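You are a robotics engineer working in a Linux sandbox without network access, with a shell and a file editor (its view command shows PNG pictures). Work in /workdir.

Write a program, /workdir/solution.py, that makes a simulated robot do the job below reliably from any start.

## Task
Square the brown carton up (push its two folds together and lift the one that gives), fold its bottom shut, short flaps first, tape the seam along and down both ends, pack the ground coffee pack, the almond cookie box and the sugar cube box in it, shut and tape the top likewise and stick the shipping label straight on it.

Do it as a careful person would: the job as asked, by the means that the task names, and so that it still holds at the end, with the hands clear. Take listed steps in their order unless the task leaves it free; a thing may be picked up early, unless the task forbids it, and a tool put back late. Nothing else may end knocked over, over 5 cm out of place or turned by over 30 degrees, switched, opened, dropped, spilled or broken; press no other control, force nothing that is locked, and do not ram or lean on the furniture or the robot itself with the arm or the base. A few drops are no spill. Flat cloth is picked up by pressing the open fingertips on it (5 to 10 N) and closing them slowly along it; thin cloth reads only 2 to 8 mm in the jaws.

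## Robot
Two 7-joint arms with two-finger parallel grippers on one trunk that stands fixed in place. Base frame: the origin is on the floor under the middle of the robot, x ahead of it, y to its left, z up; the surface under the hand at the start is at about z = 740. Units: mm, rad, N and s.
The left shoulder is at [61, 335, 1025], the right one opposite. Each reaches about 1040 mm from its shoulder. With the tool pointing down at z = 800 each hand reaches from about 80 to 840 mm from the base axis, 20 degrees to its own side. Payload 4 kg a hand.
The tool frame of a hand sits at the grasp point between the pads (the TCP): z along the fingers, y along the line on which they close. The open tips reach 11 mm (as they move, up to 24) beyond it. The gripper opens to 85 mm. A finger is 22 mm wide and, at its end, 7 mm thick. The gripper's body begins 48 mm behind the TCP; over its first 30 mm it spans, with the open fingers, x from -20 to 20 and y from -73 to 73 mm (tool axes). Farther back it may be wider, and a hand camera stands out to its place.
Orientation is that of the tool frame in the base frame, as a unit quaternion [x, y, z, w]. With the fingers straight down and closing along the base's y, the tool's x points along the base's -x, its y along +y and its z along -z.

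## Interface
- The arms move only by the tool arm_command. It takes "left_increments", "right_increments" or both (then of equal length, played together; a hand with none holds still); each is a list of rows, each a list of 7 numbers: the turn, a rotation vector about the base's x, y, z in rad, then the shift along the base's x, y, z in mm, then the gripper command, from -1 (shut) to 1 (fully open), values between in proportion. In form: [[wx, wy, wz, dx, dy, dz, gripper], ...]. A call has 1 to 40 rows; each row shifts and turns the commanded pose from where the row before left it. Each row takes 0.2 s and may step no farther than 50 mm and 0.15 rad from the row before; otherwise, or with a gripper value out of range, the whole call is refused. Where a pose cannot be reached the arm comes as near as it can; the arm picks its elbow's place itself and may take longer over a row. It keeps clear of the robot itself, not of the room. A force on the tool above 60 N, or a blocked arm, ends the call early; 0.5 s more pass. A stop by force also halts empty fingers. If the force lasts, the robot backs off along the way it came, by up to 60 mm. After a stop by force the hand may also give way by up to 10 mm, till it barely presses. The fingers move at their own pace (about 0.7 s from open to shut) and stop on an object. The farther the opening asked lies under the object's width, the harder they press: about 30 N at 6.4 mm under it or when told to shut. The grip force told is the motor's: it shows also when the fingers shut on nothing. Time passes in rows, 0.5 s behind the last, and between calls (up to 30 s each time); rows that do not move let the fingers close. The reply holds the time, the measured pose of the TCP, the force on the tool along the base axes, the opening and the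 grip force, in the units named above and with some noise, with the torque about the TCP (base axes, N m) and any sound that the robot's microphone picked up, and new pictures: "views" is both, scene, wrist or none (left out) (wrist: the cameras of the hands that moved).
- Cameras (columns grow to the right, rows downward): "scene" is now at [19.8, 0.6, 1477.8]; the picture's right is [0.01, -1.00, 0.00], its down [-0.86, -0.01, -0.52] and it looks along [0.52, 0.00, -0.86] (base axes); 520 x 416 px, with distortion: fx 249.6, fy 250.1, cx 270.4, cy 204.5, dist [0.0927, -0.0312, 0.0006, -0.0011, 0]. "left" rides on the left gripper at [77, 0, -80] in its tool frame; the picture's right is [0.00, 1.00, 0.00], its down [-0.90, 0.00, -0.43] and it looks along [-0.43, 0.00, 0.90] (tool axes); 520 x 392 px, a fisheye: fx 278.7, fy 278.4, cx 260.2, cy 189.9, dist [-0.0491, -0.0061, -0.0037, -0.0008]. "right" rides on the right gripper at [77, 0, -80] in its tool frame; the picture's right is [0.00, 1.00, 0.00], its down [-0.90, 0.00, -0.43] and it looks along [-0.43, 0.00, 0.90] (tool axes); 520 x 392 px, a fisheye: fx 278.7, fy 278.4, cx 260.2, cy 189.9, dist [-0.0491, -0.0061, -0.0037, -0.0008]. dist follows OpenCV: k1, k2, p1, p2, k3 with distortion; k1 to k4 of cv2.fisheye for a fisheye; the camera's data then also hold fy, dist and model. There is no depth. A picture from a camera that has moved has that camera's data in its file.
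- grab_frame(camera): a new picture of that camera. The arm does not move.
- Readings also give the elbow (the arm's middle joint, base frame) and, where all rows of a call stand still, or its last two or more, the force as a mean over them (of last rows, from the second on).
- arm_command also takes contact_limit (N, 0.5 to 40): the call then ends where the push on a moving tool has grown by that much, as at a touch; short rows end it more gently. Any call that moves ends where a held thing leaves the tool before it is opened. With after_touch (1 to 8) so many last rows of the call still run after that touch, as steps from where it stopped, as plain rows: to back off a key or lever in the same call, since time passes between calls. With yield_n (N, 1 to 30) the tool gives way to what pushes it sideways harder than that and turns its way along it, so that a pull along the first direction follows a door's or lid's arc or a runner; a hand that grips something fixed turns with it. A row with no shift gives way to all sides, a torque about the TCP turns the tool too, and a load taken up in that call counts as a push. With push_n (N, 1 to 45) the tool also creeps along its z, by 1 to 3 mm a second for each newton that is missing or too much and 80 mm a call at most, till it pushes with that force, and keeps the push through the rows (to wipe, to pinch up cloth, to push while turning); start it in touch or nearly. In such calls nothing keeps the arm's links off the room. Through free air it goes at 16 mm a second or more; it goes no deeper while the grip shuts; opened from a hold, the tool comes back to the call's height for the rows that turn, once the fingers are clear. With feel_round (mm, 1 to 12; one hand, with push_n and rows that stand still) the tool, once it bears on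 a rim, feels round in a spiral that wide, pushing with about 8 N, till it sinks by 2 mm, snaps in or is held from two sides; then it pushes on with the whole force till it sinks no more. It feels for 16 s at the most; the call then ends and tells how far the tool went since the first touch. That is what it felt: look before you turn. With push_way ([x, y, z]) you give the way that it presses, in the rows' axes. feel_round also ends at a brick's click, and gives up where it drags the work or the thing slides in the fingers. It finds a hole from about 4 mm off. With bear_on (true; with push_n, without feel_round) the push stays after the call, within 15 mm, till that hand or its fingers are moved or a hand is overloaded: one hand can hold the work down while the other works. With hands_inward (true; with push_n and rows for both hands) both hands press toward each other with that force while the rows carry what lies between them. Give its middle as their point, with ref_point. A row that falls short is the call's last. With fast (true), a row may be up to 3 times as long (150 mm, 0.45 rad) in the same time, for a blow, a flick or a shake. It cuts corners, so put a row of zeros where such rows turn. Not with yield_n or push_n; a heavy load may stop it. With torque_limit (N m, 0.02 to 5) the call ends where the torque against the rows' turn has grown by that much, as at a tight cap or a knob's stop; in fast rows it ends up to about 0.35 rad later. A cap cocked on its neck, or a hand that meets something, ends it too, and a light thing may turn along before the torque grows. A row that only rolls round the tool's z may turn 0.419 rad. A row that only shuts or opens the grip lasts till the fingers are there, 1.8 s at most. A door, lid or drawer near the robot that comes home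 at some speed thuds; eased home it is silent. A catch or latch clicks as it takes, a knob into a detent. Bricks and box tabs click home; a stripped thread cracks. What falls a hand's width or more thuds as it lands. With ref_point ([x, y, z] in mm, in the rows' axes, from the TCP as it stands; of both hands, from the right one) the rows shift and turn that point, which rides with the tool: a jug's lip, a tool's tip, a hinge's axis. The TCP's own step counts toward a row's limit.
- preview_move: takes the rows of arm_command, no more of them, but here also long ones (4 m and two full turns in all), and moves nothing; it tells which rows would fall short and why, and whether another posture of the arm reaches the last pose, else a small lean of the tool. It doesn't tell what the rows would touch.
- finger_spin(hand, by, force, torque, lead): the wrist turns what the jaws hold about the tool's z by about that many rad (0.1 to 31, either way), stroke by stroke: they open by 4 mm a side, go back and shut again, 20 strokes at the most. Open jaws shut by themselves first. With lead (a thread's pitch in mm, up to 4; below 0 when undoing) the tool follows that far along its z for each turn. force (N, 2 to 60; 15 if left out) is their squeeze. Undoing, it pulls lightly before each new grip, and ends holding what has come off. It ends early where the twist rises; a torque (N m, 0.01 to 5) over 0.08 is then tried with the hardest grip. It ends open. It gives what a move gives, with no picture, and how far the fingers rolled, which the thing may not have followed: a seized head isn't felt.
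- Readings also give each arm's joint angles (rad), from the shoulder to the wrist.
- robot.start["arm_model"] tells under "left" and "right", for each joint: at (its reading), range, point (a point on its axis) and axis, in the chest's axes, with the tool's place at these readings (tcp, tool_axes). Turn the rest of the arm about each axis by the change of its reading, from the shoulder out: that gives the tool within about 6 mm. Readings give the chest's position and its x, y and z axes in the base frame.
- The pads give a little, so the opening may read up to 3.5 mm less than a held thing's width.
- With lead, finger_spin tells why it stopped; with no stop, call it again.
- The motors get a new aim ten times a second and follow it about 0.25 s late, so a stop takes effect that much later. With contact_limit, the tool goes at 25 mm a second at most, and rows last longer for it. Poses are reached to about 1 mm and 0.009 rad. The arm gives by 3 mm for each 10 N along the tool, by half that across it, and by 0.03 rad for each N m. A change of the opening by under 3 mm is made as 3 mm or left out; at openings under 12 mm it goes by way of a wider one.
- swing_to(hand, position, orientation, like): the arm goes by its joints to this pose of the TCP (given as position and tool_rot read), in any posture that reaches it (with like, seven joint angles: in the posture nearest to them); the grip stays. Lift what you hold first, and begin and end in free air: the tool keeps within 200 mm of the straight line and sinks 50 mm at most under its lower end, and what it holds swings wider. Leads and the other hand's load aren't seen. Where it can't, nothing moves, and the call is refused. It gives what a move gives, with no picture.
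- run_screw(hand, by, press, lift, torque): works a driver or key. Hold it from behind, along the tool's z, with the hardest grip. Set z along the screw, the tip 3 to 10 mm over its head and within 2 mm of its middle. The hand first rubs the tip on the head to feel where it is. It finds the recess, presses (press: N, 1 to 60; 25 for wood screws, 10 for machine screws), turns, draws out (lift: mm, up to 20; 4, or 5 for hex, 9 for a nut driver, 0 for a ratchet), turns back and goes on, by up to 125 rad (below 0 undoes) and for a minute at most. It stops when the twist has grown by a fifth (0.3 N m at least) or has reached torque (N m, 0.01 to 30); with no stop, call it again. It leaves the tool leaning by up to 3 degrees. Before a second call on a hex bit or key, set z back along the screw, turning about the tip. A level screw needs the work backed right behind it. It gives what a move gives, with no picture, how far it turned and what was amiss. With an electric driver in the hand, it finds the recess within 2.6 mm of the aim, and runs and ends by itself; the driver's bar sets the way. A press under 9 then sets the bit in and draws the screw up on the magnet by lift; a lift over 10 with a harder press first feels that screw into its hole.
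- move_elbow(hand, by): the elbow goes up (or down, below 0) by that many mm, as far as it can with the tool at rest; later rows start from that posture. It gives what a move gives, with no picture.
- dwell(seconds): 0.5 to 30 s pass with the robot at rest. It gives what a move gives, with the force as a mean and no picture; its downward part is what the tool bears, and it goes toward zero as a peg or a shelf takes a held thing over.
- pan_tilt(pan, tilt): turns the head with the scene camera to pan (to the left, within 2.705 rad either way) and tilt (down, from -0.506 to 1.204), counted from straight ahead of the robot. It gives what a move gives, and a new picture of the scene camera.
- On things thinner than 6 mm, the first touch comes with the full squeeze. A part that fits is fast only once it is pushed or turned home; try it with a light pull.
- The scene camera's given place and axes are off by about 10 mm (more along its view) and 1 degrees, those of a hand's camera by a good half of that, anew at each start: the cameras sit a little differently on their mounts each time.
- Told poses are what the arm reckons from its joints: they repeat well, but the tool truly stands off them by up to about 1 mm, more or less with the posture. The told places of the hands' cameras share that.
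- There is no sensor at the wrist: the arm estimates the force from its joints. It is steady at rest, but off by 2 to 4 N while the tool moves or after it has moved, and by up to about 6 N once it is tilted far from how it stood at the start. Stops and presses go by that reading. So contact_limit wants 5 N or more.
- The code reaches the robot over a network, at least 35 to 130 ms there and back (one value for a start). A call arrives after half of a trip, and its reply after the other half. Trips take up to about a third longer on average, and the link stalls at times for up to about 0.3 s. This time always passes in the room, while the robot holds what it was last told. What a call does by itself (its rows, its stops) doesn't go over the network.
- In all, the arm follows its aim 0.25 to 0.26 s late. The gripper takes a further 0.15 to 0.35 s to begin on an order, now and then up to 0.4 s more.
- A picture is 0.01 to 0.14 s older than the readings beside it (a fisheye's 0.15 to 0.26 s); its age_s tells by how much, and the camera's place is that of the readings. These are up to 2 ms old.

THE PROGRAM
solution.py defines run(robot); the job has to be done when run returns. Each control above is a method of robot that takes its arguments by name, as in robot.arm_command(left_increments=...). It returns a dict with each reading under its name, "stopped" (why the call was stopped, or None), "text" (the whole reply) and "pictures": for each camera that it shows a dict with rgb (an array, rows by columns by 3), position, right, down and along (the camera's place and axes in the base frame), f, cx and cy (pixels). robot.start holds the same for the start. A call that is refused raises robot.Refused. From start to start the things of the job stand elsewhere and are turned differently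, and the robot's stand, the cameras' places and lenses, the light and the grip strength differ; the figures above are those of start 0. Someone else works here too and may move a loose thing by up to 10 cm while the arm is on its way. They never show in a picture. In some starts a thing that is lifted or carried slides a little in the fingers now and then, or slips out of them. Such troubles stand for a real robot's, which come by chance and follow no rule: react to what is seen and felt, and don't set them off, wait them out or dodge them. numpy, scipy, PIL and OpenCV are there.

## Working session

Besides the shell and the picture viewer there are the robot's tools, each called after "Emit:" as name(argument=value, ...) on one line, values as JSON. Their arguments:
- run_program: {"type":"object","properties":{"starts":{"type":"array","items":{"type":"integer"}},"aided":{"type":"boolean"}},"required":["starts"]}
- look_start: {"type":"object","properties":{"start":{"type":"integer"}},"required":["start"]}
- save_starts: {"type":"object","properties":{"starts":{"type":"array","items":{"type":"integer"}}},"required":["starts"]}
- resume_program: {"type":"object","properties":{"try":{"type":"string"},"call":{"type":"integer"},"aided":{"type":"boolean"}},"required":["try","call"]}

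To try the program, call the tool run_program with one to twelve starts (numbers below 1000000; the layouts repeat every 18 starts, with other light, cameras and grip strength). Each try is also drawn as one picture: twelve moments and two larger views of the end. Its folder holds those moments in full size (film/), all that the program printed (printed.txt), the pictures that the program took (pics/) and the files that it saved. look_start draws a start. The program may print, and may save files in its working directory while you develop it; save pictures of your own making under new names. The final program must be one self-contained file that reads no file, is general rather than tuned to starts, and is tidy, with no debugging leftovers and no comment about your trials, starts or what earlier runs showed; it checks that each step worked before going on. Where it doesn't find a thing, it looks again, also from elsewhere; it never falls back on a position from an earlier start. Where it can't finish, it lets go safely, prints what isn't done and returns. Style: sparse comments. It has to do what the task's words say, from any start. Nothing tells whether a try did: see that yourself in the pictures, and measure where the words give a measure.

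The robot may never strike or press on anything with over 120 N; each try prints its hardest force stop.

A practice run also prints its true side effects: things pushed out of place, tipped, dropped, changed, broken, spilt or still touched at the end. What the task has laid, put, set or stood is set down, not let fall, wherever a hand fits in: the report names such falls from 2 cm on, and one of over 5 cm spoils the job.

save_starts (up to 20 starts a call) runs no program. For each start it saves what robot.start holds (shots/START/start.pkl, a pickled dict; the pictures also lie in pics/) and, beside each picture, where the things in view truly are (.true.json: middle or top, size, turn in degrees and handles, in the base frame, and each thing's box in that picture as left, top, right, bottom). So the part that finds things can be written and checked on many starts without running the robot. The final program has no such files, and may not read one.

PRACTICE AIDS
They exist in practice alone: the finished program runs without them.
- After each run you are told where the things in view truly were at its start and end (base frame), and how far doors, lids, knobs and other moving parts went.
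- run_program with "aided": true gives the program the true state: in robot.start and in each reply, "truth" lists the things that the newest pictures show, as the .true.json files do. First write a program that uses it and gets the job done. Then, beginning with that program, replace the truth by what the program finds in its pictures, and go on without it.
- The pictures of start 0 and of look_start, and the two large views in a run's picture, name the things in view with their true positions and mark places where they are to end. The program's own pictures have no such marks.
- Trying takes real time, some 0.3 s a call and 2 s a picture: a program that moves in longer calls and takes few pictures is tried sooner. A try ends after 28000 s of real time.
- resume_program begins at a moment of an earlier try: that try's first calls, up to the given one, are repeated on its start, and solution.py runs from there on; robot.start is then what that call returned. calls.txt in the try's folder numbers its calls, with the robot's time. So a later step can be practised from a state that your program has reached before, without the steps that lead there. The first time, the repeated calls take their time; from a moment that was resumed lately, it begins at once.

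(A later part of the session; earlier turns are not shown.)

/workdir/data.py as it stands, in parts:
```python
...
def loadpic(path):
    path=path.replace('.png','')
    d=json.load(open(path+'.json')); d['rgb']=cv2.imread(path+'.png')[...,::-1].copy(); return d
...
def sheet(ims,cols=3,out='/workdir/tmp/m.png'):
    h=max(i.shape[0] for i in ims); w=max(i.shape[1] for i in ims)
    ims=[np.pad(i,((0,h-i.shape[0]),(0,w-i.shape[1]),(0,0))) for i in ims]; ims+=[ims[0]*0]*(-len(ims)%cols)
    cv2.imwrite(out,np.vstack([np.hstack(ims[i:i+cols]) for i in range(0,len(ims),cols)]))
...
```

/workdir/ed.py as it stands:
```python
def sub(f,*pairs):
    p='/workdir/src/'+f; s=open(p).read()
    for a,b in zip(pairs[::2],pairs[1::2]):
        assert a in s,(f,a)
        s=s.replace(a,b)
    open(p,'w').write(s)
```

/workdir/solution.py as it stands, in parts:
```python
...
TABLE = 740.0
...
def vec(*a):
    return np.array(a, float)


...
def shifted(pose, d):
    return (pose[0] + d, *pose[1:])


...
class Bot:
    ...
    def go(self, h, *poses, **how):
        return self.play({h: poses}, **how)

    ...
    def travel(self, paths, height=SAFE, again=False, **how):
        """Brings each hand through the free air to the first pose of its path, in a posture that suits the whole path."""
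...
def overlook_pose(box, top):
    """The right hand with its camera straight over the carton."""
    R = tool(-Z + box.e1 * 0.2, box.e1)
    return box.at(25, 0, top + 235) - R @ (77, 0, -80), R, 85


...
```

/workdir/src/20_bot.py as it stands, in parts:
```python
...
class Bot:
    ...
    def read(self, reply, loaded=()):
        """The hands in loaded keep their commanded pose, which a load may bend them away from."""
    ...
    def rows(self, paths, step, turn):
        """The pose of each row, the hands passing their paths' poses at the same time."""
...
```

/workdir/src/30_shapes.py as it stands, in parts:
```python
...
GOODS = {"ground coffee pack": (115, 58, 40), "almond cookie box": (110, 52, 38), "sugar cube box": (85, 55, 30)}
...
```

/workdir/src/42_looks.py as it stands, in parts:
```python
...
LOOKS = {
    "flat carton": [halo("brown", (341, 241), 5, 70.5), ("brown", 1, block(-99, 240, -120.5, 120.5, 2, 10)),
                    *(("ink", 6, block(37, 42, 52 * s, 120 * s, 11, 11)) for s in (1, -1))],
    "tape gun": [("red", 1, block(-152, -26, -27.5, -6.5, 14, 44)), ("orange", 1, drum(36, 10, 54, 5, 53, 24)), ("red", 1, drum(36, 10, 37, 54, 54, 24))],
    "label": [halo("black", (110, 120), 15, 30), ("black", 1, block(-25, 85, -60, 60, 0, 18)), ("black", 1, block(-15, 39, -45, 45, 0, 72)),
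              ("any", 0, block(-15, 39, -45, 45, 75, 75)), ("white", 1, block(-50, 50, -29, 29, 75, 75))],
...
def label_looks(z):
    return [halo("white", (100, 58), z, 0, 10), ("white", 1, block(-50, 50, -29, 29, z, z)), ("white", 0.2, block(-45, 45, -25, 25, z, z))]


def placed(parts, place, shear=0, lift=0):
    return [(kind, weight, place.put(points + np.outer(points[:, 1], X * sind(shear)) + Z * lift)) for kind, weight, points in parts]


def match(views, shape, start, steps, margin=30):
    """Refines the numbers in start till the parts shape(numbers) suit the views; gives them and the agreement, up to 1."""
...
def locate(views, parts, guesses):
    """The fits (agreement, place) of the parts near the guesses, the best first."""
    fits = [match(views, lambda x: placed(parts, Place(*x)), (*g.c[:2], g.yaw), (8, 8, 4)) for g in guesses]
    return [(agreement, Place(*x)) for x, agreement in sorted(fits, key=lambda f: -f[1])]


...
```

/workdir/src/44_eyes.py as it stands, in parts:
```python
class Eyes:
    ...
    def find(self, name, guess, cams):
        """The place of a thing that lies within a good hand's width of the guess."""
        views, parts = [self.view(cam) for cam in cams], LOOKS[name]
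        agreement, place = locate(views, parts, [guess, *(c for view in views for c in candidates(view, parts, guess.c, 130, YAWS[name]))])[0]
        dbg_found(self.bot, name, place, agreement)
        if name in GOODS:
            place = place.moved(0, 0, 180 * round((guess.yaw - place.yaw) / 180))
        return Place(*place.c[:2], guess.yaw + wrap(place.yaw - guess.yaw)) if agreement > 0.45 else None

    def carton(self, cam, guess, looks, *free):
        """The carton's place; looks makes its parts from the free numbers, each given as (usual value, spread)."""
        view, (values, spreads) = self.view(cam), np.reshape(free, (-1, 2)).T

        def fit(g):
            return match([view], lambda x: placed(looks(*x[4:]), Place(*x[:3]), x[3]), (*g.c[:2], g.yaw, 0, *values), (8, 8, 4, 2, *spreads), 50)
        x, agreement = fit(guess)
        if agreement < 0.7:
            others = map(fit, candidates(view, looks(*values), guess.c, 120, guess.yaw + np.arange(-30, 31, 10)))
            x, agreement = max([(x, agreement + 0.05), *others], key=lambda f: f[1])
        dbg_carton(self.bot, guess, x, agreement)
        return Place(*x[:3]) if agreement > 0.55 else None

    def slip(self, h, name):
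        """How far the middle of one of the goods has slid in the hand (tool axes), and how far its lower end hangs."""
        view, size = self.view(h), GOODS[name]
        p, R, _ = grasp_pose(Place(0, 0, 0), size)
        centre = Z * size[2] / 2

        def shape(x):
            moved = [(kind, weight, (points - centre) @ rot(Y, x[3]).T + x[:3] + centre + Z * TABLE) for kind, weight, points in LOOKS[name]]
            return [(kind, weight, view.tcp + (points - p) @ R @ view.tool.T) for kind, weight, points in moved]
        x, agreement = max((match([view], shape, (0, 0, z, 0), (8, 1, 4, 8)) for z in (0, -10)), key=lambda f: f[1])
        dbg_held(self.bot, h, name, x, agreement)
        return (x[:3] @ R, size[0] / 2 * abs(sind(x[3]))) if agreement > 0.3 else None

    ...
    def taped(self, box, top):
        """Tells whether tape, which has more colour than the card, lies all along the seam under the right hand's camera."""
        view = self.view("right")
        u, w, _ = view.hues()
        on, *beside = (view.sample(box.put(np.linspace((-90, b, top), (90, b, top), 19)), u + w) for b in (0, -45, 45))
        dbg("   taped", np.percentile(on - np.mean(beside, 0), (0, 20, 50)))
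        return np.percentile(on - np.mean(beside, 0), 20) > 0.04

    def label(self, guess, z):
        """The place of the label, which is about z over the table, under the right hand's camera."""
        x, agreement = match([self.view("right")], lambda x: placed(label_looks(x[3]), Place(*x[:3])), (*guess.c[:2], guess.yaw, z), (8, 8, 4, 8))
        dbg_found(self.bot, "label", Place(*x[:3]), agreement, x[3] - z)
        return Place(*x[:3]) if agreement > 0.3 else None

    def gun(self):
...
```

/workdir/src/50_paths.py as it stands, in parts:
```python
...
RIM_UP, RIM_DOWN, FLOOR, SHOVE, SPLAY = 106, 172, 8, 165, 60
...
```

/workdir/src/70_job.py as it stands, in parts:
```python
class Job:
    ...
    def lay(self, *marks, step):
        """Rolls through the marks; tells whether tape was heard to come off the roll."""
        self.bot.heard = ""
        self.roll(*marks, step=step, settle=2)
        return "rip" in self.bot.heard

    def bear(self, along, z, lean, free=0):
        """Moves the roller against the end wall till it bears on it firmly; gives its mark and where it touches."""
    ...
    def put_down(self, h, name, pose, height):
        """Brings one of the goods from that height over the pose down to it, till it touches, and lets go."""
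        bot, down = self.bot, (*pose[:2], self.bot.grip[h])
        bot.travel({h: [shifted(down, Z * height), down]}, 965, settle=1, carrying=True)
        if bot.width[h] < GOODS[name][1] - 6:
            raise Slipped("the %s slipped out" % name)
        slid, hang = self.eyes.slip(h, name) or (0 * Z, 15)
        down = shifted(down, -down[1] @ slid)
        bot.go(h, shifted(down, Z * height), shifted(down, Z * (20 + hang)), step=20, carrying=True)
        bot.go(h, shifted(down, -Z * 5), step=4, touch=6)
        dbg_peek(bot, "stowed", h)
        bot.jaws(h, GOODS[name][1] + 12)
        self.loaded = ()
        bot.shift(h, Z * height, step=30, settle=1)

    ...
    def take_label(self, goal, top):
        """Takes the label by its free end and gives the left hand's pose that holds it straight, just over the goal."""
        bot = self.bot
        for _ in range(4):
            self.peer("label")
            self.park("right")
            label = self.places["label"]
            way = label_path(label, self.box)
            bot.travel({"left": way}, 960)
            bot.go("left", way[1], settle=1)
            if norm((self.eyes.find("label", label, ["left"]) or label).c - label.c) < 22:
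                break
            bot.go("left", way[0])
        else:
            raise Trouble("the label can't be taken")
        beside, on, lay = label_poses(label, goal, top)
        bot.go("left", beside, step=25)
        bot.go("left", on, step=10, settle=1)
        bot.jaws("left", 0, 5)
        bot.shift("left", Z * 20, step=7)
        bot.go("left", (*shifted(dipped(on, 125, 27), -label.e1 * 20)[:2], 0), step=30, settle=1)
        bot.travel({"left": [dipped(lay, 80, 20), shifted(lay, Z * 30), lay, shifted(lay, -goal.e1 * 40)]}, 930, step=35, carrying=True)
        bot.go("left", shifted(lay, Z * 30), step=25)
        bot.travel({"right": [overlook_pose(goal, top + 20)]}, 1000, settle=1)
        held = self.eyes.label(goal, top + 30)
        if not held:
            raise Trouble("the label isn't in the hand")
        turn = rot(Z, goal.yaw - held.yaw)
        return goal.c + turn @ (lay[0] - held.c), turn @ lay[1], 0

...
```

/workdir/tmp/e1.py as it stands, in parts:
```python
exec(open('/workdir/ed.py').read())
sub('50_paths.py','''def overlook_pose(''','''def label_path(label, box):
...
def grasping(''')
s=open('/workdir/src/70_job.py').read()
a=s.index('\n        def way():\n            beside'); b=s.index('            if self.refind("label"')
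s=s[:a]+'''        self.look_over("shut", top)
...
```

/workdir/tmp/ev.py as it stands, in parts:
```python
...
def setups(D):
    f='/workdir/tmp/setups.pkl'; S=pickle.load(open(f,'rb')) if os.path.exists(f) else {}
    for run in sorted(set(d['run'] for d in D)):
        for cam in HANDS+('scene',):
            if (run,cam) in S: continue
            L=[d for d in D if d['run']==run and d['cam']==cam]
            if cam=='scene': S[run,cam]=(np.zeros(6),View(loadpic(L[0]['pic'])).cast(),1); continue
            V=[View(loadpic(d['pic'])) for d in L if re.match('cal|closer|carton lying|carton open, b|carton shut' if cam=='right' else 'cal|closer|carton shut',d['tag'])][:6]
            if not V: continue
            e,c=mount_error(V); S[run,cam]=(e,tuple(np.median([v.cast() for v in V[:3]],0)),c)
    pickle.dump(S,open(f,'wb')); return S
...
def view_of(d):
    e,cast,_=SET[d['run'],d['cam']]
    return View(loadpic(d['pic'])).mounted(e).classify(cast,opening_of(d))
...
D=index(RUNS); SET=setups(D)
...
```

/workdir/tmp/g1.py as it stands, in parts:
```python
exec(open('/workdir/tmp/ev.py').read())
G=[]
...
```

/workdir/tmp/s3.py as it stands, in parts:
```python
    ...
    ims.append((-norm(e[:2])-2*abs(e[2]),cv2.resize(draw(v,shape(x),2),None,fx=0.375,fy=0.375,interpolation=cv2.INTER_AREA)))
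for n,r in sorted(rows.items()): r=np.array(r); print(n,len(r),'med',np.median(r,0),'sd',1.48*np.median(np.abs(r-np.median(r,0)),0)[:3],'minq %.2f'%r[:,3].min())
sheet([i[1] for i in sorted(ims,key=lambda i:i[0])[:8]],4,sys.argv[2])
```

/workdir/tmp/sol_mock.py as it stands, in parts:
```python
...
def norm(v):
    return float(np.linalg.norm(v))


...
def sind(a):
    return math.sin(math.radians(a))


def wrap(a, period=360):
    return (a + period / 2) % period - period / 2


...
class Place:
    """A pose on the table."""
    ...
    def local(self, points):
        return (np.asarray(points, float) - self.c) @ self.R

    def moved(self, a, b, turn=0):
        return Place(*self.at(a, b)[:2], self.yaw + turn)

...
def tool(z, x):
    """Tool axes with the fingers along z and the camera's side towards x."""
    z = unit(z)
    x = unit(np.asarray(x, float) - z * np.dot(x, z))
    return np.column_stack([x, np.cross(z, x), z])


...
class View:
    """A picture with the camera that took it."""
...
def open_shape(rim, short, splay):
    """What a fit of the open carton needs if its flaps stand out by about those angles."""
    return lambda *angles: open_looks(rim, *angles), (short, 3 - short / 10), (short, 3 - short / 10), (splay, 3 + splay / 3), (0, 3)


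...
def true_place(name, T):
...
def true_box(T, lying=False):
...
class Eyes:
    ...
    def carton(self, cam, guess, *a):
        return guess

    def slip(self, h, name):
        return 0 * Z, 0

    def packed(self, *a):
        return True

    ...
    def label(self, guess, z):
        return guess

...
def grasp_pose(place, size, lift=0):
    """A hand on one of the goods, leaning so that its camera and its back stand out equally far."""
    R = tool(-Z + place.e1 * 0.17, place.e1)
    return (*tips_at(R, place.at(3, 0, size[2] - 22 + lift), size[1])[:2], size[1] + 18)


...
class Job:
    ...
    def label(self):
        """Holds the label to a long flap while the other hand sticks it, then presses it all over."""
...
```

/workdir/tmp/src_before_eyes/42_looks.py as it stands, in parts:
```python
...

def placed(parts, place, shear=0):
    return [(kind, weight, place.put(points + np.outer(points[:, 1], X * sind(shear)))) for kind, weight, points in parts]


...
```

```bash
cd /workdir; sed -i 's/e,c=mount_error(V); S\[run,cam\]=(e,tuple(np.median(\[v.cast() for v in V\[:3\]\],0)),c)/e=mount_error(V); S[run,cam]=(e,tuple(np.median([v.cast() for v in V[:3]],0)),1)/' tmp/ev.py; cat > tmp/s4.py <<'E'
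exec(open('/workdir/tmp/ev.py').read())
class FE(Eyes):
    def __init__(s): s.bot=None
    def view(s,cam): return s.v
E=FE(); rng=np.random.default_rng(0); rows={}; OUT=[]
def dbg_carton(b,g,x,q): OUT[:]=[x,q]
def dbg_held(b,h,n,x,q): OUT[:]=[x,q]
def dbg_found(b,n,p,q,*m): OUT[:]=[p,q,*m]
def dbg(*a): OUT[:]=a
def add(k,e,bad,d):
    rows.setdefault(k,[]).append(e)
    if bad: print(d['run'][2:].replace('_start','/'),k,np.round(e,1).tolist())
cnt={}
for i,d in enumerate(D):
    if d['cam']=='scene' or d['run'][:3]!='032': continue
    tag=d['tag']
    if tag.startswith('carton open') and 'o' in sys.argv[1]:
        T=true_box({**D[i+1]['truth'],**d['truth']}); n=cnt[d['run'],tag]=cnt.get((d['run'],tag),0)+1
        if T is None: continue
        rim=RIM_DOWN if 'bottom' in tag else RIM_UP; sp=40 if rim==RIM_UP else 0 if n==1 else 20
        E.v=view_of(d); E.carton('',T.moved(*rng.normal(size=2)*6,rng.normal()*2),*open_shape(rim,0,sp)); x,q=OUT; p=Place(*x[:3])
        e=np.r_[T.local(p.c)[:2],p.yaw-T.yaw,q,x[3:]]; add(('open',rim,sp,n>1 and rim==RIM_UP),e,norm(e[:2])>7,d)
        if rim==RIM_UP and n>1: name=list(GOODS)[n-2]; E.packed('',name,p); add(('packed',name),[float(OUT[0].split()[-1])]*4,0,d)
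        if rim==RIM_UP and n==1:
            for name in GOODS: E.packed('',name,p); add(('empty',name),[-float(OUT[0].split()[-1])]*4,0,d)
    if 'h' in sys.argv[1] and tag.startswith('held') and tag[5:] in GOODS:
        name=tag[5:]; E.v=v=view_of(d); E.slip('',name); x,q=OUT; t=d['truth'].get(name); p,R,_=grasp_pose(Place(0,0,0),GOODS[name]); v0=View(loadpic(d['pic']))
        tr=R@(v0.tool.T@(vec(*t['centre'])-v0.tcp))+p-Z*(TABLE+GOODS[name][2]/2) if t else 0*Z
        e=np.r_[x[:3]-tr,q,x[3],tr]; add(('held',name),e,norm(e[:3])>4 or norm(tr)>4,d)
    if 'h' in sys.argv[1] and tag.startswith('carton shut') and d['cam']=='right':
        TT={**D[i+1]['truth'],**d['truth']}; T=true_box(TT); top=176 if 'bottom' in tag else 110; E.v=view_of(d); E.taped(T,top); add(('taped',top),[*OUT[1],OUT[1][1]],0,d)
        L=true_place('label',TT)
        if L and norm(L.c-T.c)<80:
            L=Place(*L.c[:2],T.yaw+wrap(L.yaw-T.yaw,180)); E.label(T.moved(0,38),110); p,q,dz=OUT; add('label',np.r_[L.local(p.c)[:2],p.yaw-L.yaw,q,dz],1,d)
for n,r in rows.items(): r=np.array(r); print(n,len(r),'med',np.median(r,0).round(1),'sd',r.std(0)[:3].round(1),'minq %.2f'%r[:,3].min())
E
python3 tmp/s4.py o > tmp/o1 2>&1 & python3 tmp/s4.py h > tmp/o2 2>&1; wait; cat tmp/o1 tmp/o2 | cut -c1-170
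```

```text
2/6 ('open', 106, 40, True) [5.0, 6.7, -0.2, 0.7, -0.6, -2.5, -0.1, 57.0, 8.1]
('open', 172, 0, False) 10 med [ 1.  -0.6  0.3  0.7  0.7 -0.9 -0.6 -0.8  0.9] sd [2.7 1.5 0.3] minq 0.61
('open', 172, 20, False) 10 med [-1.1  1.3 -0.2  0.7  1.6 -0.3 -1.3 17.6  1.4] sd [1.9 1.9 0.3] minq 0.63
('open', 106, 40, False) 8 med [ 2.5 -1.   0.   0.9 -1.6 -0.7 -2.6 38.5  3.2] sd [2.5 1.4 0.4] minq 0.94
('empty', 'ground coffee pack') 8 med [0. 0. 0. 0.] sd [0. 0. 0.] minq -0.00
('empty', 'almond cookie box') 8 med [-29.5 -29.5 -29.5 -29.5] sd [126.2 126.2 126.2] minq -400.00
('empty', 'sugar cube box') 8 med [0. 0. 0. 0.] sd [0. 0. 0.] minq -0.00
('open', 106, 40, True) 23 med [ 2.1  1.7 -0.2  0.7 -1.5 -0.6 -2.2 43.5  3.7] sd [1.8 1.7 0.4] minq 0.71
('packed', 'ground coffee pack') 8 med [6464. 6464. 6464. 6464.] sd [150.9 150.9 150.9] minq 6153.00
('packed', 'almond cookie box') 8 med [3684. 3684. 3684. 3684.] sd [497.6 497.6 497.6] minq 2580.00
('packed', 'sugar cube box') 7 med [5263. 5263. 5263. 5263.] sd [67.1 67.1 67.1] minq 5189.00
2/1 ('held', 'ground coffee pack') [2.2, 0.7, -3.4, 0.9, -2.3, -0.5, -0.3, -0.1]
2/12 ('held', 'almond cookie box') [3.7, -0.5, -1.8, 0.7, -2.6, -1.3, -0.4, -0.6]
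2/13 label [1.6, 1.3, -0.4, 0.7, -2.1]
2/15 label [-0.5, 0.6, 0.1, 0.7, -4.0]
2/2 label [0.9, -1.4, -0.2, 0.5, 15.7]
2/3 ('held', 'sugar cube box') [6.8, 6.6, 43.6, 0.5, -22.9, -0.1, 0.2, -0.2]
2/6 label [0.4, 0.7, 0.2, 0.8, -2.2]
('taped', 176) 9 med [0.3 0.5 0.6 0.5] sd [0.1 0.  0. ] minq 0.49
('held', 'ground coffee pack') 8 med [ 1.4 -0.4 -1.3  0.8  0.  -0.3 -0.  -0.5] sd [1.2 0.6 0.9] minq 0.68
('held', 'almond cookie box') 8 med [ 1.5 -0.5 -1.7  0.7 -2.  -0.3  0.  -1.1] sd [1.2 0.7 0.9] minq 0.63
('held', 'sugar cube box') 7 med [ 2.1 -0.1  0.   0.8  2.6 -0.1  0.2 -0.3] sd [ 1.7  2.5 15.4] minq 0.51
('taped', 110) 10 med [0.3 0.5 0.6 0.5] sd [0.1 0.1 0.1] minq 0.36
label 4 med [ 0.6  0.6 -0.1  0.7 -2.1] sd [0.8 1.  0.2] minq 0.52
```

```bash
cd /workdir; python3 - <<'E'
exec(open('/workdir/tmp/ev.py').read())
ims=[]
for d in D:
    if d['run']=='032_start3' and d['tag']=='held sugar cube box': k='blue'
    elif d['run']=='032_start2' and d['tag']=='carton shut' and d['cam']=='right' and d['call']>270: k='white'
    else: continue
    v=view_of(d); m=((v.maps[k]+1)*127).astype(np.uint8); ims+=[cv2.resize(i,None,fx=0.6,fy=0.6) for i in (v.rgb[...,::-1],np.dstack([m]*3))]
sheet(ims[:2]+ims[-2:],4)
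E
```

```text
(no output)
```

View /workdir/tmp/m.png

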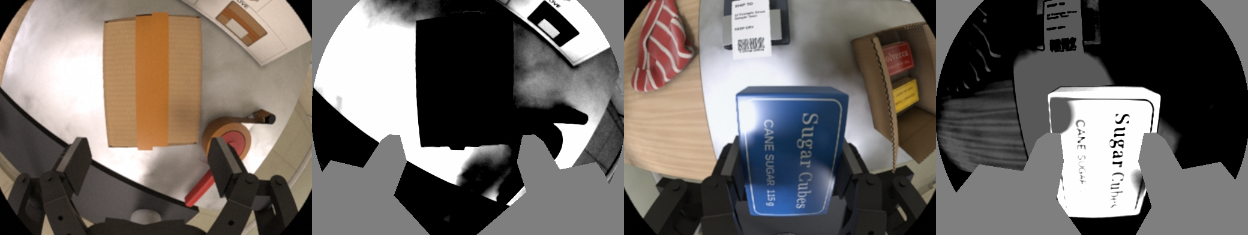

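```bash
cd /workdir; python3 - <<'E'
exec(open('/workdir/ed.py').read())
sub('44_eyes.py','for kind, weight, points in LOOKS[name]]\n            return','for kind, weight, points in LOOKS[name][1:]]\n            return',
'''        x, agreement = match([self.view("right")], lambda x: placed(label_looks(x[3]), Place(*x[:3])), (*guess.c[:2], guess.yaw, z), (8, 8, 4, 8))
        dbg_found(self.bot, "label", Place(*x[:3]), agreement, x[3] - z)
        return Place(*x[:3]) if agreement > 0.3 else None
''','''        agreement, place = locate([self.view("right")], label_looks(z), [guess])[0]
        dbg_found(self.bot, "label", place, agreement)
        return place if agreement > 0.3 else None
''','if agreement > 0.55 else None\n\n    def slip','if agreement > 0.45 else None\n\n    def slip','if agreement < 0.7:','if agreement < 0.65:','> 0.04','> 0.12')
sub('42_looks.py','def placed(parts, place, shear=0, lift=0):','def placed(parts, place, shear=0):',' + Z * lift)) for kind',')) for kind')
sub('70_job.py','''        bot.go("left", shifted(lay, Z * 30), step=25)
        bot.travel({"right": [overlook_pose(goal, top + 20)]}, 1000, settle=1)
        held = self.eyes.label(goal, top + 30)
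''','''        inward = goal.moved(0, -10)
        bot.go("left", shifted(lay, Z * 30 + inward.c - goal.c), step=25, strict=False)
        bot.travel({"right": [overlook_pose(inward, top + 20)]}, 1000, settle=1)
        held = self.eyes.label(inward, top + 28)
''','''turn @ (lay[0] - held.c), turn @ lay[1], 0''','''turn @ (bot.p["left"] - held.c) * (1, 1, 0) + Z * (lay[0][2] - TABLE), turn @ lay[1], 0''')
E
sed -i 's/p,q,dz=OUT/p,q=OUT;dz=0/' tmp/s4.py; python3 tmp/s4.py h | cut -c1-150; python3 mk.py inspect; grep -n "def run" -A22 solution.py | head -5
```

```text
2/1 ('held', 'ground coffee pack') [1.2, 0.5, -4.1, 0.9, -0.2, -0.5, -0.3, -0.1]
2/1 ('held', 'sugar cube box') [-0.1, -0.7, -6.6, 0.9, 5.5, 0.7, 0.6, -0.3]
2/12 ('held', 'almond cookie box') [0.8, -0.5, -4.3, 0.7, 3.6, -1.3, -0.4, -0.6]
2/12 ('held', 'sugar cube box') [-0.1, 0.1, -6.5, 0.9, 10.0, 0.6, -0.6, 0.2]
2/13 ('held', 'sugar cube box') [-2.3, -0.6, -7.7, 0.8, 14.2, -0.4, 0.6, -0.3]
2/13 label [1.9, 1.0, -0.3, 0.7, 0.0]
2/15 ('held', 'ground coffee pack') [0.8, -1.0, -5.0, 0.8, 6.1, -0.3, 0.3, -0.1]
2/15 ('held', 'sugar cube box') [-0.4, 0.7, -4.6, 0.8, 1.9, -0.1, -0.3, -1.3]
2/15 label [-0.2, 0.1, 0.2, 0.6, 0.0]
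2/2 ('held', 'sugar cube box') [-2.3, -0.1, -8.2, 0.9, 12.5, -0.7, 0.4, -1.8]
2/2 label [2.8, 0.6, 0.6, 0.7, 0.0]
2/3 ('held', 'sugar cube box') [-2.2, -0.4, -7.4, 0.8, 15.8, -0.1, 0.2, -0.2]
2/6 ('held', 'almond cookie box') [-1.2, 0.6, -8.6, 0.8, 6.9, -0.6, 0.3, -2.4]
2/6 ('held', 'sugar cube box') [0.3, 0.6, -4.9, 1.0, 8.4, -0.4, -0.3, -0.4]
2/6 label [0.6, 0.5, 0.2, 0.8, 0.0]
('taped', 176) 9 med [0.3 0.5 0.6 0.5] sd [0.1 0.  0. ] minq 0.49
('held', 'ground coffee pack') 8 med [ 0.2 -0.4 -1.9  0.8  0.9 -0.3 -0.  -0.5] sd [0.9 0.6 1.6] minq 0.76
('held', 'almond cookie box') 8 med [ 0.2 -0.3 -1.7  0.8  1.5 -0.3  0.  -1.1] sd [0.9 0.7 2.5] minq 0.65
('held', 'sugar cube box') 7 med [-0.4 -0.1 -6.6  0.9 10.  -0.1  0.2 -0.3] sd [1.1 0.5 1.3] minq 0.77
('taped', 110) 10 med [0.3 0.5 0.6 0.5] sd [0.1 0.1 0.1] minq 0.36
label 4 med [1.2 0.6 0.2 0.7 0. ] sd [1.2 0.3 0.3] minq 0.64
1990 lines
1976:def run(robot):
1977-    robot = dbg_robot(robot)
1978-    job = Job(robot)
1979-    steps = job.steps()
1980-    for k, (name, step) in enumerate(steps):
```

```bash
cd /workdir; python3 - <<'E'
exec(open('/workdir/ed.py').read())
sub('44_eyes.py','"""How far the middle of one of the goods has slid in the hand (tool axes), and how far its lower end hangs."""','"""How far one of the goods has slid lengthwise in the hand (tool axes), and how much lower it hangs."""',
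'''        x, agreement = max((match([view], shape, (0, 0, z, 0), (8, 1, 4, 8)) for z in (0, -10)), key=lambda f: f[1])''','''        x, agreement = match([view], shape, (0, 0, 0, 0), (8, 1, 3, 5))''',
'return (x[:3] @ R, size[0] / 2 * abs(sind(x[3]))) if','return (x[0] * R[0], max(0, size[0] / 2 * abs(sind(x[3])) - x[2])) if')
sub('70_job.py','shifted(down, -Z * 5), step=4, touch=6','shifted(down, -Z * 8), step=4, touch=6')
E
python3 mk.py inspect
```

```text
1990 lines
```

Emit:
run_program(starts=[54,55,57,58,59,61,62,63,64,65,68,70], aided=true)

```text
start 54: the program ran to its end; ended at 55 s after 28 calls; force stops 2, the hardest at 65 N; side effects: none; picture: runs/034_start54/film.png
truly, at the start (base frame, mm): brown carton middle [360.0, -152.0, 742.0], turned -106.0 degrees; ground coffee pack middle [356.0, 32.0, 760.0], turned 5.0 degrees; brown carton inside top [317.0, -140.0, 813.0], turned -106.0 degrees; almond cookie box middle [275.0, 252.0, 759.0], turned -153.0 degrees; sugar cube box middle [463.0, 172.0, 755.0], turned 114.0 degrees; shipping label middle [531.0, 31.0, 815.0], turned -93.0 degrees; label feeder middle [561.0, 29.0, 777.0], turned -93.0 degrees; brown carton front top flap middle [442.0, -177.0, 742.0], turned to 0.0 degrees (shut 90.0, open 0.0); brown carton left top flap middle [447.0, -147.0, 748.0], turned to 0.0 degrees (shut 90.0, open 0.0); brown carton back top flap middle [403.0, -311.0, 751.0], turned to 0.0 degrees (shut 90.0, open 0.0); brown carton left wall middle [368.0, -123.0, 748.0], turned to 2.0 degrees (shut 90.0, open 0.0); brown carton back wall middle [320.0, -287.0, 751.0], turned to 178.0 degrees (shut 90.0, open 0.0); red napkin middle [552.0, 371.0, 748.0], its own corners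 [[522.0, 498.0, 741.0], [591.0, 316.0, 754.0], [569.0, 418.0, 755.0], [680.0, 365.0, 749.0]], 36% lying open; red tape gun middle [456.0, -470.0, 769.0], turned 5.0 degrees; carton leaflet middle [785.0, -183.0, 873.0], turned -91.0 degrees; brown carton left bottom flap middle [289.0, -100.0, 748.0], turned to 0.0 degrees (shut 90.0, open 0.0)
truly, at the end (base frame, mm): ground coffee pack middle [356.0, 32.0, 760.0], turned 5.0 degrees; brown carton inside top [317.0, -140.0, 813.0], turned -106.0 degrees; almond cookie box middle [275.0, 252.0, 759.0], turned -153.0 degrees; sugar cube box middle [463.0, 172.0, 755.0], turned 114.0 degrees; shipping label middle [531.0, 31.0, 815.0], turned -93.0 degrees; brown carton left wall middle [368.0, -123.0, 748.0], turned to 2.0 degrees (shut 90.0, open 0.0); label feeder middle [561.0, 29.0, 777.0], turned -93.0 degrees; brown carton left bottom flap middle [289.0, -100.0, 748.0], turned to 0.0 degrees (shut 90.0, open 0.0); brown carton left top flap middle [447.0, -147.0, 748.0], turned to 0.0 degrees (shut 90.0, open 0.0); brown carton front bottom flap middle [277.0, -128.0, 742.0], turned to 0.0 degrees (shut 90.0, open 0.0); brown carton front top flap middle [442.0, -177.0, 742.0], turned to 0.0 degrees (shut 90.0, open 0.0); brown carton back wall middle [320.0, -287.0, 751.0], turned to 178.0 degrees (shut 90.0, open 0.0); brown carton back bottom flap middle [238.0, -262.0, 751.0], turned to 0.0 degrees (shut 90.0, open 0.0); brown carton back top flap middle [403.0, -311.0, 751.0], turned to 0.0 degrees (shut 90.0, open 0.0)
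truly, parts that move: brown carton front top flap turns from 90 (shut) to 0 (open) degrees: 0 at the start, 0 to 0 on the way, 0 at the end; brown carton left top flap turns from 90 (shut) to 0 (open) degrees: 0 at the start, 0 to 0 on the way, 0 at the end; brown carton back top flap turns from 90 (shut) to 0 (open) degrees: 0 at the start, 0 to 0 on the way, 0 at the end; brown carton left wall turns from 90 (shut) to 0 (open) degrees: 2 at the start, 2 to 2 on the way, 2 at the end; brown carton back wall turns from 90 (shut) to 0 (open) degrees: 178 at the start, 178 to 178 on the way, 178 at the end; brown carton left bottom flap turns from 90 (shut) to 0 (open) degrees: 0 at the start, 0 to 0 on the way, 0 at the end; brown carton back bottom flap turns from 90 (shut) to 0 (open) degrees: 0 at the start, 0 to 0 on the way, 0 at the end; brown carton front bottom flap turns from 90 (shut) to 0 (open) degrees: 0 at the start, 0 to 0 on the way, 0 at the end
Stopped: a hand ran into something. Not done: squaring the carton, standing it bottom up, folding the bottom, taping the bottom, turning the carton over, opening the top, packing, folding the top, taping the top, labelling.

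start 55: the program ran to its end; ended at 60 s after 29 calls; force stops 1, the hardest at 60 N; side effects: none; picture: runs/034_start55/film.png
truly, at the start (base frame, mm): brown carton middle [518.0, -214.0, 742.0], turned -31.0 degrees; ground coffee pack middle [307.0, -26.0, 760.0], turned -1.0 degrees; brown carton inside top [495.0, -252.0, 813.0], turned -31.0 degrees; almond cookie box middle [290.0, 109.0, 759.0], turned -11.0 degrees; sugar cube box middle [431.0, 22.0, 755.0], turned -124.0 degrees; shipping label middle [582.0, 26.0, 815.0], turned -85.0 degrees; red tape gun middle [425.0, -581.0, 769.0], turned 6.0 degrees; brown carton back bottom flap middle [593.0, -361.0, 751.0], turned to 0.0 degrees (shut 90.0, open 0.0); brown carton front bottom flap middle [473.0, -288.0, 742.0], turned to 0.0 degrees (shut 90.0, open 0.0); brown carton left bottom flap middle [450.0, -269.0, 748.0], turned to 0.0 degrees (shut 90.0, open 0.0); brown carton back wall middle [638.0, -287.0, 751.0], turned to 178.0 degrees (shut 90.0, open 0.0); label feeder middle [612.0, 29.0, 777.0], turned -85.0 degrees; brown carton left wall middle [492.0, -199.0, 748.0], turned to 2.0 degrees (shut 90.0, open 0.0); brown carton back top flap middle [683.0, -214.0, 751.0], turned to 0.0 degrees (shut 90.0, open 0.0); brown carton left top flap middle [535.0, -128.0, 748.0], turned to 0.0 degrees (shut 90.0, open 0.0); brown carton front top flap middle [563.0, -141.0, 742.0], turned to 0.0 degrees (shut 90.0, open 0.0)
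truly, at the end (base frame, mm): brown carton middle [518.0, -214.0, 742.0], turned -31.0 degrees; ground coffee pack middle [307.0, -26.0, 760.0], turned -1.0 degrees; brown carton inside top [495.0, -252.0, 813.0], turned -31.0 degrees; almond cookie box middle [290.0, 109.0, 759.0], turned -11.0 degrees; sugar cube box middle [431.0, 22.0, 755.0], turned -124.0 degrees; shipping label middle [582.0, 26.0, 815.0], turned -85.0 degrees; brown carton left wall middle [492.0, -199.0, 748.0], turned to 2.0 degrees (shut 90.0, open 0.0); brown carton back wall middle [638.0, -287.0, 751.0], turned to 178.0 degrees (shut 90.0, open 0.0); brown carton front top flap middle [563.0, -141.0, 742.0], turned to 0.0 degrees (shut 90.0, open 0.0); brown carton left top flap middle [535.0, -128.0, 748.0], turned to 0.0 degrees (shut 90.0, open 0.0); brown carton front bottom flap middle [473.0, -288.0, 742.0], turned to 0.0 degrees (shut 90.0, open 0.0); brown carton left bottom flap middle [450.0, -269.0, 748.0], turned to 0.0 degrees (shut 90.0, open 0.0); brown carton back top flap middle [683.0, -214.0, 751.0], turned to 0.0 degrees (shut 90.0, open 0.0); brown carton back bottom flap middle [593.0, -361.0, 751.0], turned to 0.0 degrees (shut 90.0, open 0.0); label feeder middle [612.0, 29.0, 777.0], turned -85.0 degrees; carton leaflet middle [882.0, -168.0, 873.0], turned -87.0 degrees
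truly, parts that move: brown carton back bottom flap turns from 90 (shut) to 0 (open) degrees: 0 at the start, 0 to 0 on the way, 0 at the end; brown carton front bottom flap turns from 90 (shut) to 0 (open) degrees: 0 at the start, 0 to 0 on the way, 0 at the end; brown carton left bottom flap turns from 90 (shut) to 0 (open) degrees: 0 at the start, 0 to 0 on the way, 0 at the end; brown carton back wall turns from 90 (shut) to 0 (open) degrees: 178 at the start, 178 to 178 on the way, 178 at the end; brown carton left wall turns from 90 (shut) to 0 (open) degrees: 2 at the start, 2 to 2 on the way, 2 at the end; brown carton back top flap turns from 90 (shut) to 0 (open) degrees: 0 at the start, 0 to 0 on the way, 0 at the end; brown carton left top flap turns from 90 (shut) to 0 (open) degrees: 0 at the start, 0 to 0 on the way, 0 at the end; brown carton front top flap turns from 90 (shut) to 0 (open) degrees: 0 at the start, 0 to 0 on the way, 0 at the end
Stopped: a hand ran into something. Not done: squaring the carton, standing it bottom up, folding the bottom, taping the bottom, turning the carton over, opening the top, packing, folding the top, taping the top, labelling.

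start 57: the program ran to its end; ended at 65 s after 34 calls; force stops 0; side effects: none; picture: runs/034_start57/film.png
truly, at the start (base frame, mm): brown carton middle [433.0, -181.0, 742.0], turned -92.0 degrees; ground coffee pack middle [281.0, -91.0, 760.0], turned -88.0 degrees; brown carton inside top [389.0, -179.0, 813.0], turned -92.0 degrees; almond cookie box middle [325.0, 45.0, 759.0], turned 88.0 degrees; sugar cube box middle [475.0, -22.0, 755.0], turned 176.0 degrees; shipping label middle [567.0, 22.0, 815.0], turned -91.0 degrees; label feeder middle [597.0, 22.0, 777.0], turned -91.0 degrees; red napkin middle [602.0, 271.0, 748.0], its own corners [[572.0, 398.0, 741.0], [641.0, 216.0, 754.0], [619.0, 318.0, 755.0], [730.0, 265.0, 749.0]], 36% lying open; brown carton back wall middle [429.0, -321.0, 751.0], turned to 178.0 degrees (shut 90.0, open 0.0); brown carton back top flap middle [516.0, -323.0, 751.0], turned to 0.0 degrees (shut 90.0, open 0.0); red tape gun middle [419.0, -553.0, 769.0], turned 1.0 degrees; brown carton left top flap middle [516.0, -153.0, 748.0], turned to 0.0 degrees (shut 90.0, open 0.0); brown carton back bottom flap middle [343.0, -318.0, 751.0], turned to 0.0 degrees (shut 90.0, open 0.0); brown carton left wall middle [434.0, -151.0, 748.0], turned to 2.0 degrees (shut 90.0, open 0.0); brown carton front top flap middle [520.0, -183.0, 742.0], turned to 0.0 degrees (shut 90.0, open 0.0); brown carton left bottom flap middle [352.0, -148.0, 748.0], turned to 0.0 degrees (shut 90.0, open 0.0)
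truly, at the end (base frame, mm): ground coffee pack middle [281.0, -91.0, 760.0], turned -88.0 degrees; brown carton inside top [389.0, -179.0, 813.0], turned -92.0 degrees; almond cookie box middle [325.0, 45.0, 759.0], turned 88.0 degrees; sugar cube box middle [475.0, -22.0, 755.0], turned 176.0 degrees; shipping label middle [567.0, 22.0, 815.0], turned -91.0 degrees; red tape gun middle [419.0, -553.0, 769.0], turned 1.0 degrees; brown carton back wall middle [429.0, -321.0, 751.0], turned to 178.0 degrees (shut 90.0, open 0.0); red napkin middle [602.0, 271.0, 748.0], its own corners [[572.0, 398.0, 741.0], [641.0, 216.0, 754.0], [619.0, 318.0, 755.0], [730.0, 265.0, 749.0]], 36% lying open; brown carton back top flap middle [516.0, -323.0, 751.0], turned to 0.0 degrees (shut 90.0, open 0.0); brown carton back bottom flap middle [343.0, -318.0, 751.0], turned to 0.0 degrees (shut 90.0, open 0.0); carton leaflet middle [794.0, -332.0, 873.0], turned -77.0 degrees; brown carton front top flap middle [520.0, -183.0, 742.0], turned to 0.0 degrees (shut 90.0, open 0.0)
truly, parts that move: brown carton back wall turns from 90 (shut) to 0 (open) degrees: 178 at the start, 178 to 178 on the way, 178 at the end; brown carton back top flap turns from 90 (shut) to 0 (open) degrees: 0 at the start, 0 to 0 on the way, 0 at the end; brown carton left top flap turns from 90 (shut) to 0 (open) degrees: 0 at the start, 0 to 0 on the way, 0 at the end; brown carton back bottom flap turns from 90 (shut) to 0 (open) degrees: 0 at the start, 0 to 0 on the way, 0 at the end; brown carton left wall turns from 90 (shut) to 0 (open) degrees: 2 at the start, 2 to 2 on the way, 2 at the end; brown carton front top flap turns from 90 (shut) to 0 (open) degrees: 0 at the start, 0 to 0 on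 the way, 0 at the end; brown carton left bottom flap turns from 90 (shut) to 0 (open) degrees: 0 at the start, 0 to 0 on the way, 0 at the end; brown carton front bottom flap turns from 90 (shut) to 0 (open) degrees: 0 at the start, 0 to 0 on the way, 0 at the end
Stopped: a pose is out of reach. Not done: squaring the carton, standing it bottom up, folding the bottom, taping the bottom, turning the carton over, opening the top, packing, folding the top, taping the top, labelling.

start 58: the program ran to its end; ended at 56 s after 27 calls; force stops 1, the hardest at 60 N; side effects: none; picture: runs/034_start58/film.png
truly, at the start (base frame, mm): brown carton middle [401.0, -117.0, 742.0], turned -80.0 degrees; ground coffee pack middle [268.0, 71.0, 760.0], turned 168.0 degrees; brown carton inside top [357.0, -125.0, 813.0], turned -80.0 degrees; almond cookie box middle [273.0, 234.0, 759.0], turned 123.0 degrees; sugar cube box middle [446.0, 121.0, 755.0], turned -172.0 degrees; shipping label middle [545.0, 132.0, 815.0], turned -78.0 degrees; label feeder middle [574.0, 138.0, 777.0], turned -78.0 degrees; brown carton back top flap middle [511.0, -239.0, 751.0], turned to 0.0 degrees (shut 90.0, open 0.0); brown carton back wall middle [426.0, -254.0, 751.0], turned to 178.0 degrees (shut 90.0, open 0.0); red napkin middle [552.0, 371.0, 748.0], its own corners [[522.0, 498.0, 741.0], [591.0, 316.0, 754.0], [569.0, 418.0, 755.0], [680.0, 365.0, 749.0]], 36% lying open; brown carton back bottom flap middle [341.0, -270.0, 751.0], turned to 0.0 degrees (shut 90.0, open 0.0); brown carton front top flap middle [486.0, -101.0, 742.0], turned to 0.0 degrees (shut 90.0, open 0.0); brown carton left top flap middle [477.0, -73.0, 748.0], turned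 to 0.0 degrees (shut 90.0, open 0.0); red tape gun middle [461.0, -443.0, 769.0], turned 3.0 degrees; brown carton left wall middle [396.0, -87.0, 748.0], turned to 2.0 degrees (shut 90.0, open 0.0); brown carton front bottom flap middle [316.0, -132.0, 742.0], turned to 0.0 degrees (shut 90.0, open 0.0)
truly, at the end (base frame, mm): ground coffee pack middle [268.0, 71.0, 760.0], turned 168.0 degrees; brown carton inside top [357.0, -125.0, 813.0], turned -80.0 degrees; almond cookie box middle [273.0, 234.0, 759.0], turned 123.0 degrees; sugar cube box middle [446.0, 121.0, 755.0], turned -172.0 degrees; shipping label middle [545.0, 132.0, 815.0], turned -78.0 degrees; red tape gun middle [461.0, -443.0, 769.0], turned 3.0 degrees; red napkin middle [552.0, 371.0, 748.0], its own corners [[522.0, 498.0, 741.0], [591.0, 316.0, 754.0], [569.0, 418.0, 755.0], [680.0, 365.0, 749.0]], 36% lying open; brown carton right wall middle [432.0, -284.0, 744.0], turned to 2.0 degrees (shut 90.0, open 0.0); brown carton back wall middle [426.0, -254.0, 751.0], turned to 178.0 degrees (shut 90.0, open 0.0); brown carton right top flap middle [513.0, -269.0, 744.0], turned to -0.0 degrees (shut 90.0, open 0.0); label feeder middle [574.0, 138.0, 777.0], turned -78.0 degrees; brown carton back bottom flap middle [341.0, -270.0, 751.0], turned to 0.0 degrees (shut 90.0, open 0.0); brown carton back top flap middle [511.0, -239.0, 751.0], turned to 0.0 degrees (shut 90.0, open 0.0)
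truly, parts that move: brown carton back top flap turns from 90 (shut) to 0 (open) degrees: 0 at the start, 0 to 0 on the way, 0 at the end; brown carton back wall turns from 90 (shut) to 0 (open) degrees: 178 at the start, 178 to 178 on the way, 178 at the end; brown carton back bottom flap turns from 90 (shut) to 0 (open) degrees: 0 at the start, 0 to 0 on the way, 0 at the end; brown carton front top flap turns from 90 (shut) to 0 (open) degrees: 0 at the start, 0 to 0 on the way, 0 at the end; brown carton left top flap turns from 90 (shut) to 0 (open) degrees: 0 at the start, 0 to 0 on the way, 0 at the end; brown carton left wall turns from 90 (shut) to 0 (open) degrees: 2 at the start, 2 to 2 on the way, 2 at the end; brown carton front bottom flap turns from 90 (shut) to 0 (open) degrees: 0 at the start, 0 to 0 on the way, 0 at the end; brown carton right wall turns from 90 (shut) to 0 (open) degrees: 2 at the start, 2 to 2 on the way, 2 at the end
Stopped: a hand ran into something. Not done: squaring the carton, standing it bottom up, folding the bottom, taping the bottom, turning the carton over, opening the top, packing, folding the top, taping the top, labelling.

start 59: the program ran to its end; ended at 56 s after 27 calls; force stops 1, the hardest at 60 N; side effects: none; picture: runs/034_start59/film.png
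truly, at the start (base frame, mm): brown carton middle [567.0, -167.0, 742.0], turned -59.0 degrees; ground coffee pack middle [494.0, 28.0, 760.0], turned 9.0 degrees; brown carton inside top [529.0, -190.0, 813.0], turned -59.0 degrees; almond cookie box middle [498.0, 163.0, 759.0], turned 93.0 degrees; sugar cube box middle [614.0, 103.0, 755.0], turned -106.0 degrees; shipping label middle [706.0, 77.0, 815.0], turned -94.0 degrees; brown carton left bottom flap middle [481.0, -184.0, 748.0], turned to 0.0 degrees (shut 90.0, open 0.0); brown carton front bottom flap middle [494.0, -212.0, 742.0], turned to 0.0 degrees (shut 90.0, open 0.0); brown carton back bottom flap middle [567.0, -331.0, 751.0], turned to 0.0 degrees (shut 90.0, open 0.0); brown carton left wall middle [552.0, -141.0, 748.0], turned to 2.0 degrees (shut 90.0, open 0.0); brown carton back wall middle [640.0, -286.0, 751.0], turned to 178.0 degrees (shut 90.0, open 0.0); brown carton left top flap middle [622.0, -98.0, 748.0], turned to 0.0 degrees (shut 90.0, open 0.0); brown carton front top flap middle [641.0, -122.0, 742.0], turned to 0.0 degrees (shut 90.0, open 0.0); brown carton back top flap middle [714.0, -241.0, 751.0], turned to 0.0 degrees (shut 90.0, open 0.0); red tape gun middle [604.0, -508.0, 769.0], turned -4.0 degrees; label feeder middle [736.0, 75.0, 777.0], turned -94.0 degrees
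truly, at the end (base frame, mm): brown carton middle [567.0, -167.0, 742.0], turned -59.0 degrees; ground coffee pack middle [494.0, 28.0, 760.0], turned 9.0 degrees; brown carton inside top [529.0, -190.0, 813.0], turned -59.0 degrees; almond cookie box middle [498.0, 163.0, 759.0], turned 93.0 degrees; sugar cube box middle [614.0, 103.0, 755.0], turned -106.0 degrees; shipping label middle [706.0, 77.0, 815.0], turned -94.0 degrees; brown carton back wall middle [640.0, -286.0, 751.0], turned to 178.0 degrees (shut 90.0, open 0.0); brown carton left wall middle [552.0, -141.0, 748.0], turned to 2.0 degrees (shut 90.0, open 0.0); brown carton back top flap middle [714.0, -241.0, 751.0], turned to 0.0 degrees (shut 90.0, open 0.0); brown carton front top flap middle [641.0, -122.0, 742.0], turned to 0.0 degrees (shut 90.0, open 0.0); brown carton left top flap middle [622.0, -98.0, 748.0], turned to 0.0 degrees (shut 90.0, open 0.0); brown carton back bottom flap middle [567.0, -331.0, 751.0], turned to 0.0 degrees (shut 90.0, open 0.0); brown carton front bottom flap middle [494.0, -212.0, 742.0], turned to 0.0 degrees (shut 90.0, open 0.0); brown carton left bottom flap middle [481.0, -184.0, 748.0], turned to 0.0 degrees (shut 90.0, open 0.0); red tape gun middle [604.0, -508.0, 769.0], turned -4.0 degrees; carton leaflet middle [937.0, -257.0, 873.0], turned -93.0 degrees
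truly, parts that move: brown carton left bottom flap turns from 90 (shut) to 0 (open) degrees: 0 at the start, 0 to 0 on the way, 0 at the end; brown carton front bottom flap turns from 90 (shut) to 0 (open) degrees: 0 at the start, 0 to 0 on the way, 0 at the end; brown carton back bottom flap turns from 90 (shut) to 0 (open) degrees: 0 at the start, 0 to 0 on the way, 0 at the end; brown carton left wall turns from 90 (shut) to 0 (open) degrees: 2 at the start, 2 to 2 on the way, 2 at the end; brown carton back wall turns from 90 (shut) to 0 (open) degrees: 178 at the start, 178 to 178 on the way, 178 at the end; brown carton left top flap turns from 90 (shut) to 0 (open) degrees: 0 at the start, 0 to 0 on the way, 0 at the end; brown carton front top flap turns from 90 (shut) to 0 (open) degrees: 0 at the start, 0 to 0 on the way, 0 at the end; brown carton back top flap turns from 90 (shut) to 0 (open) degrees: 0 at the start, 0 to 0 on the way, 0 at the end
Stopped: a hand ran into something. Not done: squaring the carton, standing it bottom up, folding the bottom, taping the bottom, turning the carton over, opening the top, packing, folding the top, taping the top, labelling.

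start 61: the program ran to its end; ended at 60 s after 28 calls; force stops 1, the hardest at 60 N; side effects: none; picture: runs/034_start61/film.png
truly, at the start (base frame, mm): brown carton middle [422.0, -202.0, 742.0], turned -95.0 degrees; ground coffee pack middle [390.0, 0.0, 760.0], turned 9.0 degrees; brown carton inside top [378.0, -198.0, 813.0], turned -95.0 degrees; almond cookie box middle [277.0, 95.0, 759.0], turned 94.0 degrees; sugar cube box middle [397.0, 121.0, 755.0], turned 80.0 degrees; shipping label middle [540.0, 38.0, 815.0], turned -120.0 degrees; brown carton back top flap middle [496.0, -349.0, 751.0], turned to 0.0 degrees (shut 90.0, open 0.0); brown carton back wall middle [410.0, -341.0, 751.0], turned to 178.0 degrees (shut 90.0, open 0.0); label feeder middle [566.0, 23.0, 777.0], turned -120.0 degrees; red tape gun middle [418.0, -548.0, 769.0], turned -6.0 degrees; brown carton front top flap middle [508.0, -209.0, 742.0], turned to 0.0 degrees (shut 90.0, open 0.0); brown carton back bottom flap middle [324.0, -334.0, 751.0], turned to 0.0 degrees (shut 90.0, open 0.0); brown carton left top flap middle [507.0, -179.0, 748.0], turned to 0.0 degrees (shut 90.0, open 0.0); red napkin middle [602.0, 271.0, 748.0], its own corners [[572.0, 398.0, 741.0], [641.0, 216.0, 754.0], [619.0, 318.0, 755.0], [730.0, 265.0, 749.0]], 36% lying open; brown carton left wall middle [425.0, -172.0, 748.0], turned to 2.0 degrees (shut 90.0, open 0.0); carton leaflet middle [760.0, -239.0, 873.0], turned -89.0 degrees
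truly, at the end (base frame, mm): ground coffee pack middle [390.0, 0.0, 760.0], turned 9.0 degrees; brown carton inside top [378.0, -198.0, 813.0], turned -95.0 degrees; almond cookie box middle [277.0, 95.0, 759.0], turned 94.0 degrees; sugar cube box middle [397.0, 121.0, 755.0], turned 80.0 degrees; shipping label middle [540.0, 38.0, 815.0], turned -120.0 degrees; brown carton left wall middle [425.0, -172.0, 748.0], turned to 2.0 degrees (shut 90.0, open 0.0); brown carton left top flap middle [507.0, -179.0, 748.0], turned to 0.0 degrees (shut 90.0, open 0.0); brown carton front top flap middle [508.0, -209.0, 742.0], turned to 0.0 degrees (shut 90.0, open 0.0); brown carton back wall middle [410.0, -341.0, 751.0], turned to 178.0 degrees (shut 90.0, open 0.0); brown carton left bottom flap middle [342.0, -165.0, 748.0], turned to 0.0 degrees (shut 90.0, open 0.0); brown carton front bottom flap middle [336.0, -194.0, 742.0], turned to 0.0 degrees (shut 90.0, open 0.0); brown carton back top flap middle [496.0, -349.0, 751.0], turned to 0.0 degrees (shut 90.0, open 0.0); brown carton back bottom flap middle [324.0, -334.0, 751.0], turned to 0.0 degrees (shut 90.0, open 0.0); label feeder middle [566.0, 23.0, 777.0], turned -120.0 degrees; carton leaflet middle [760.0, -239.0, 873.0], turned -89.0 degrees; red tape gun middle [418.0, -548.0, 769.0], turned -6.0 degrees
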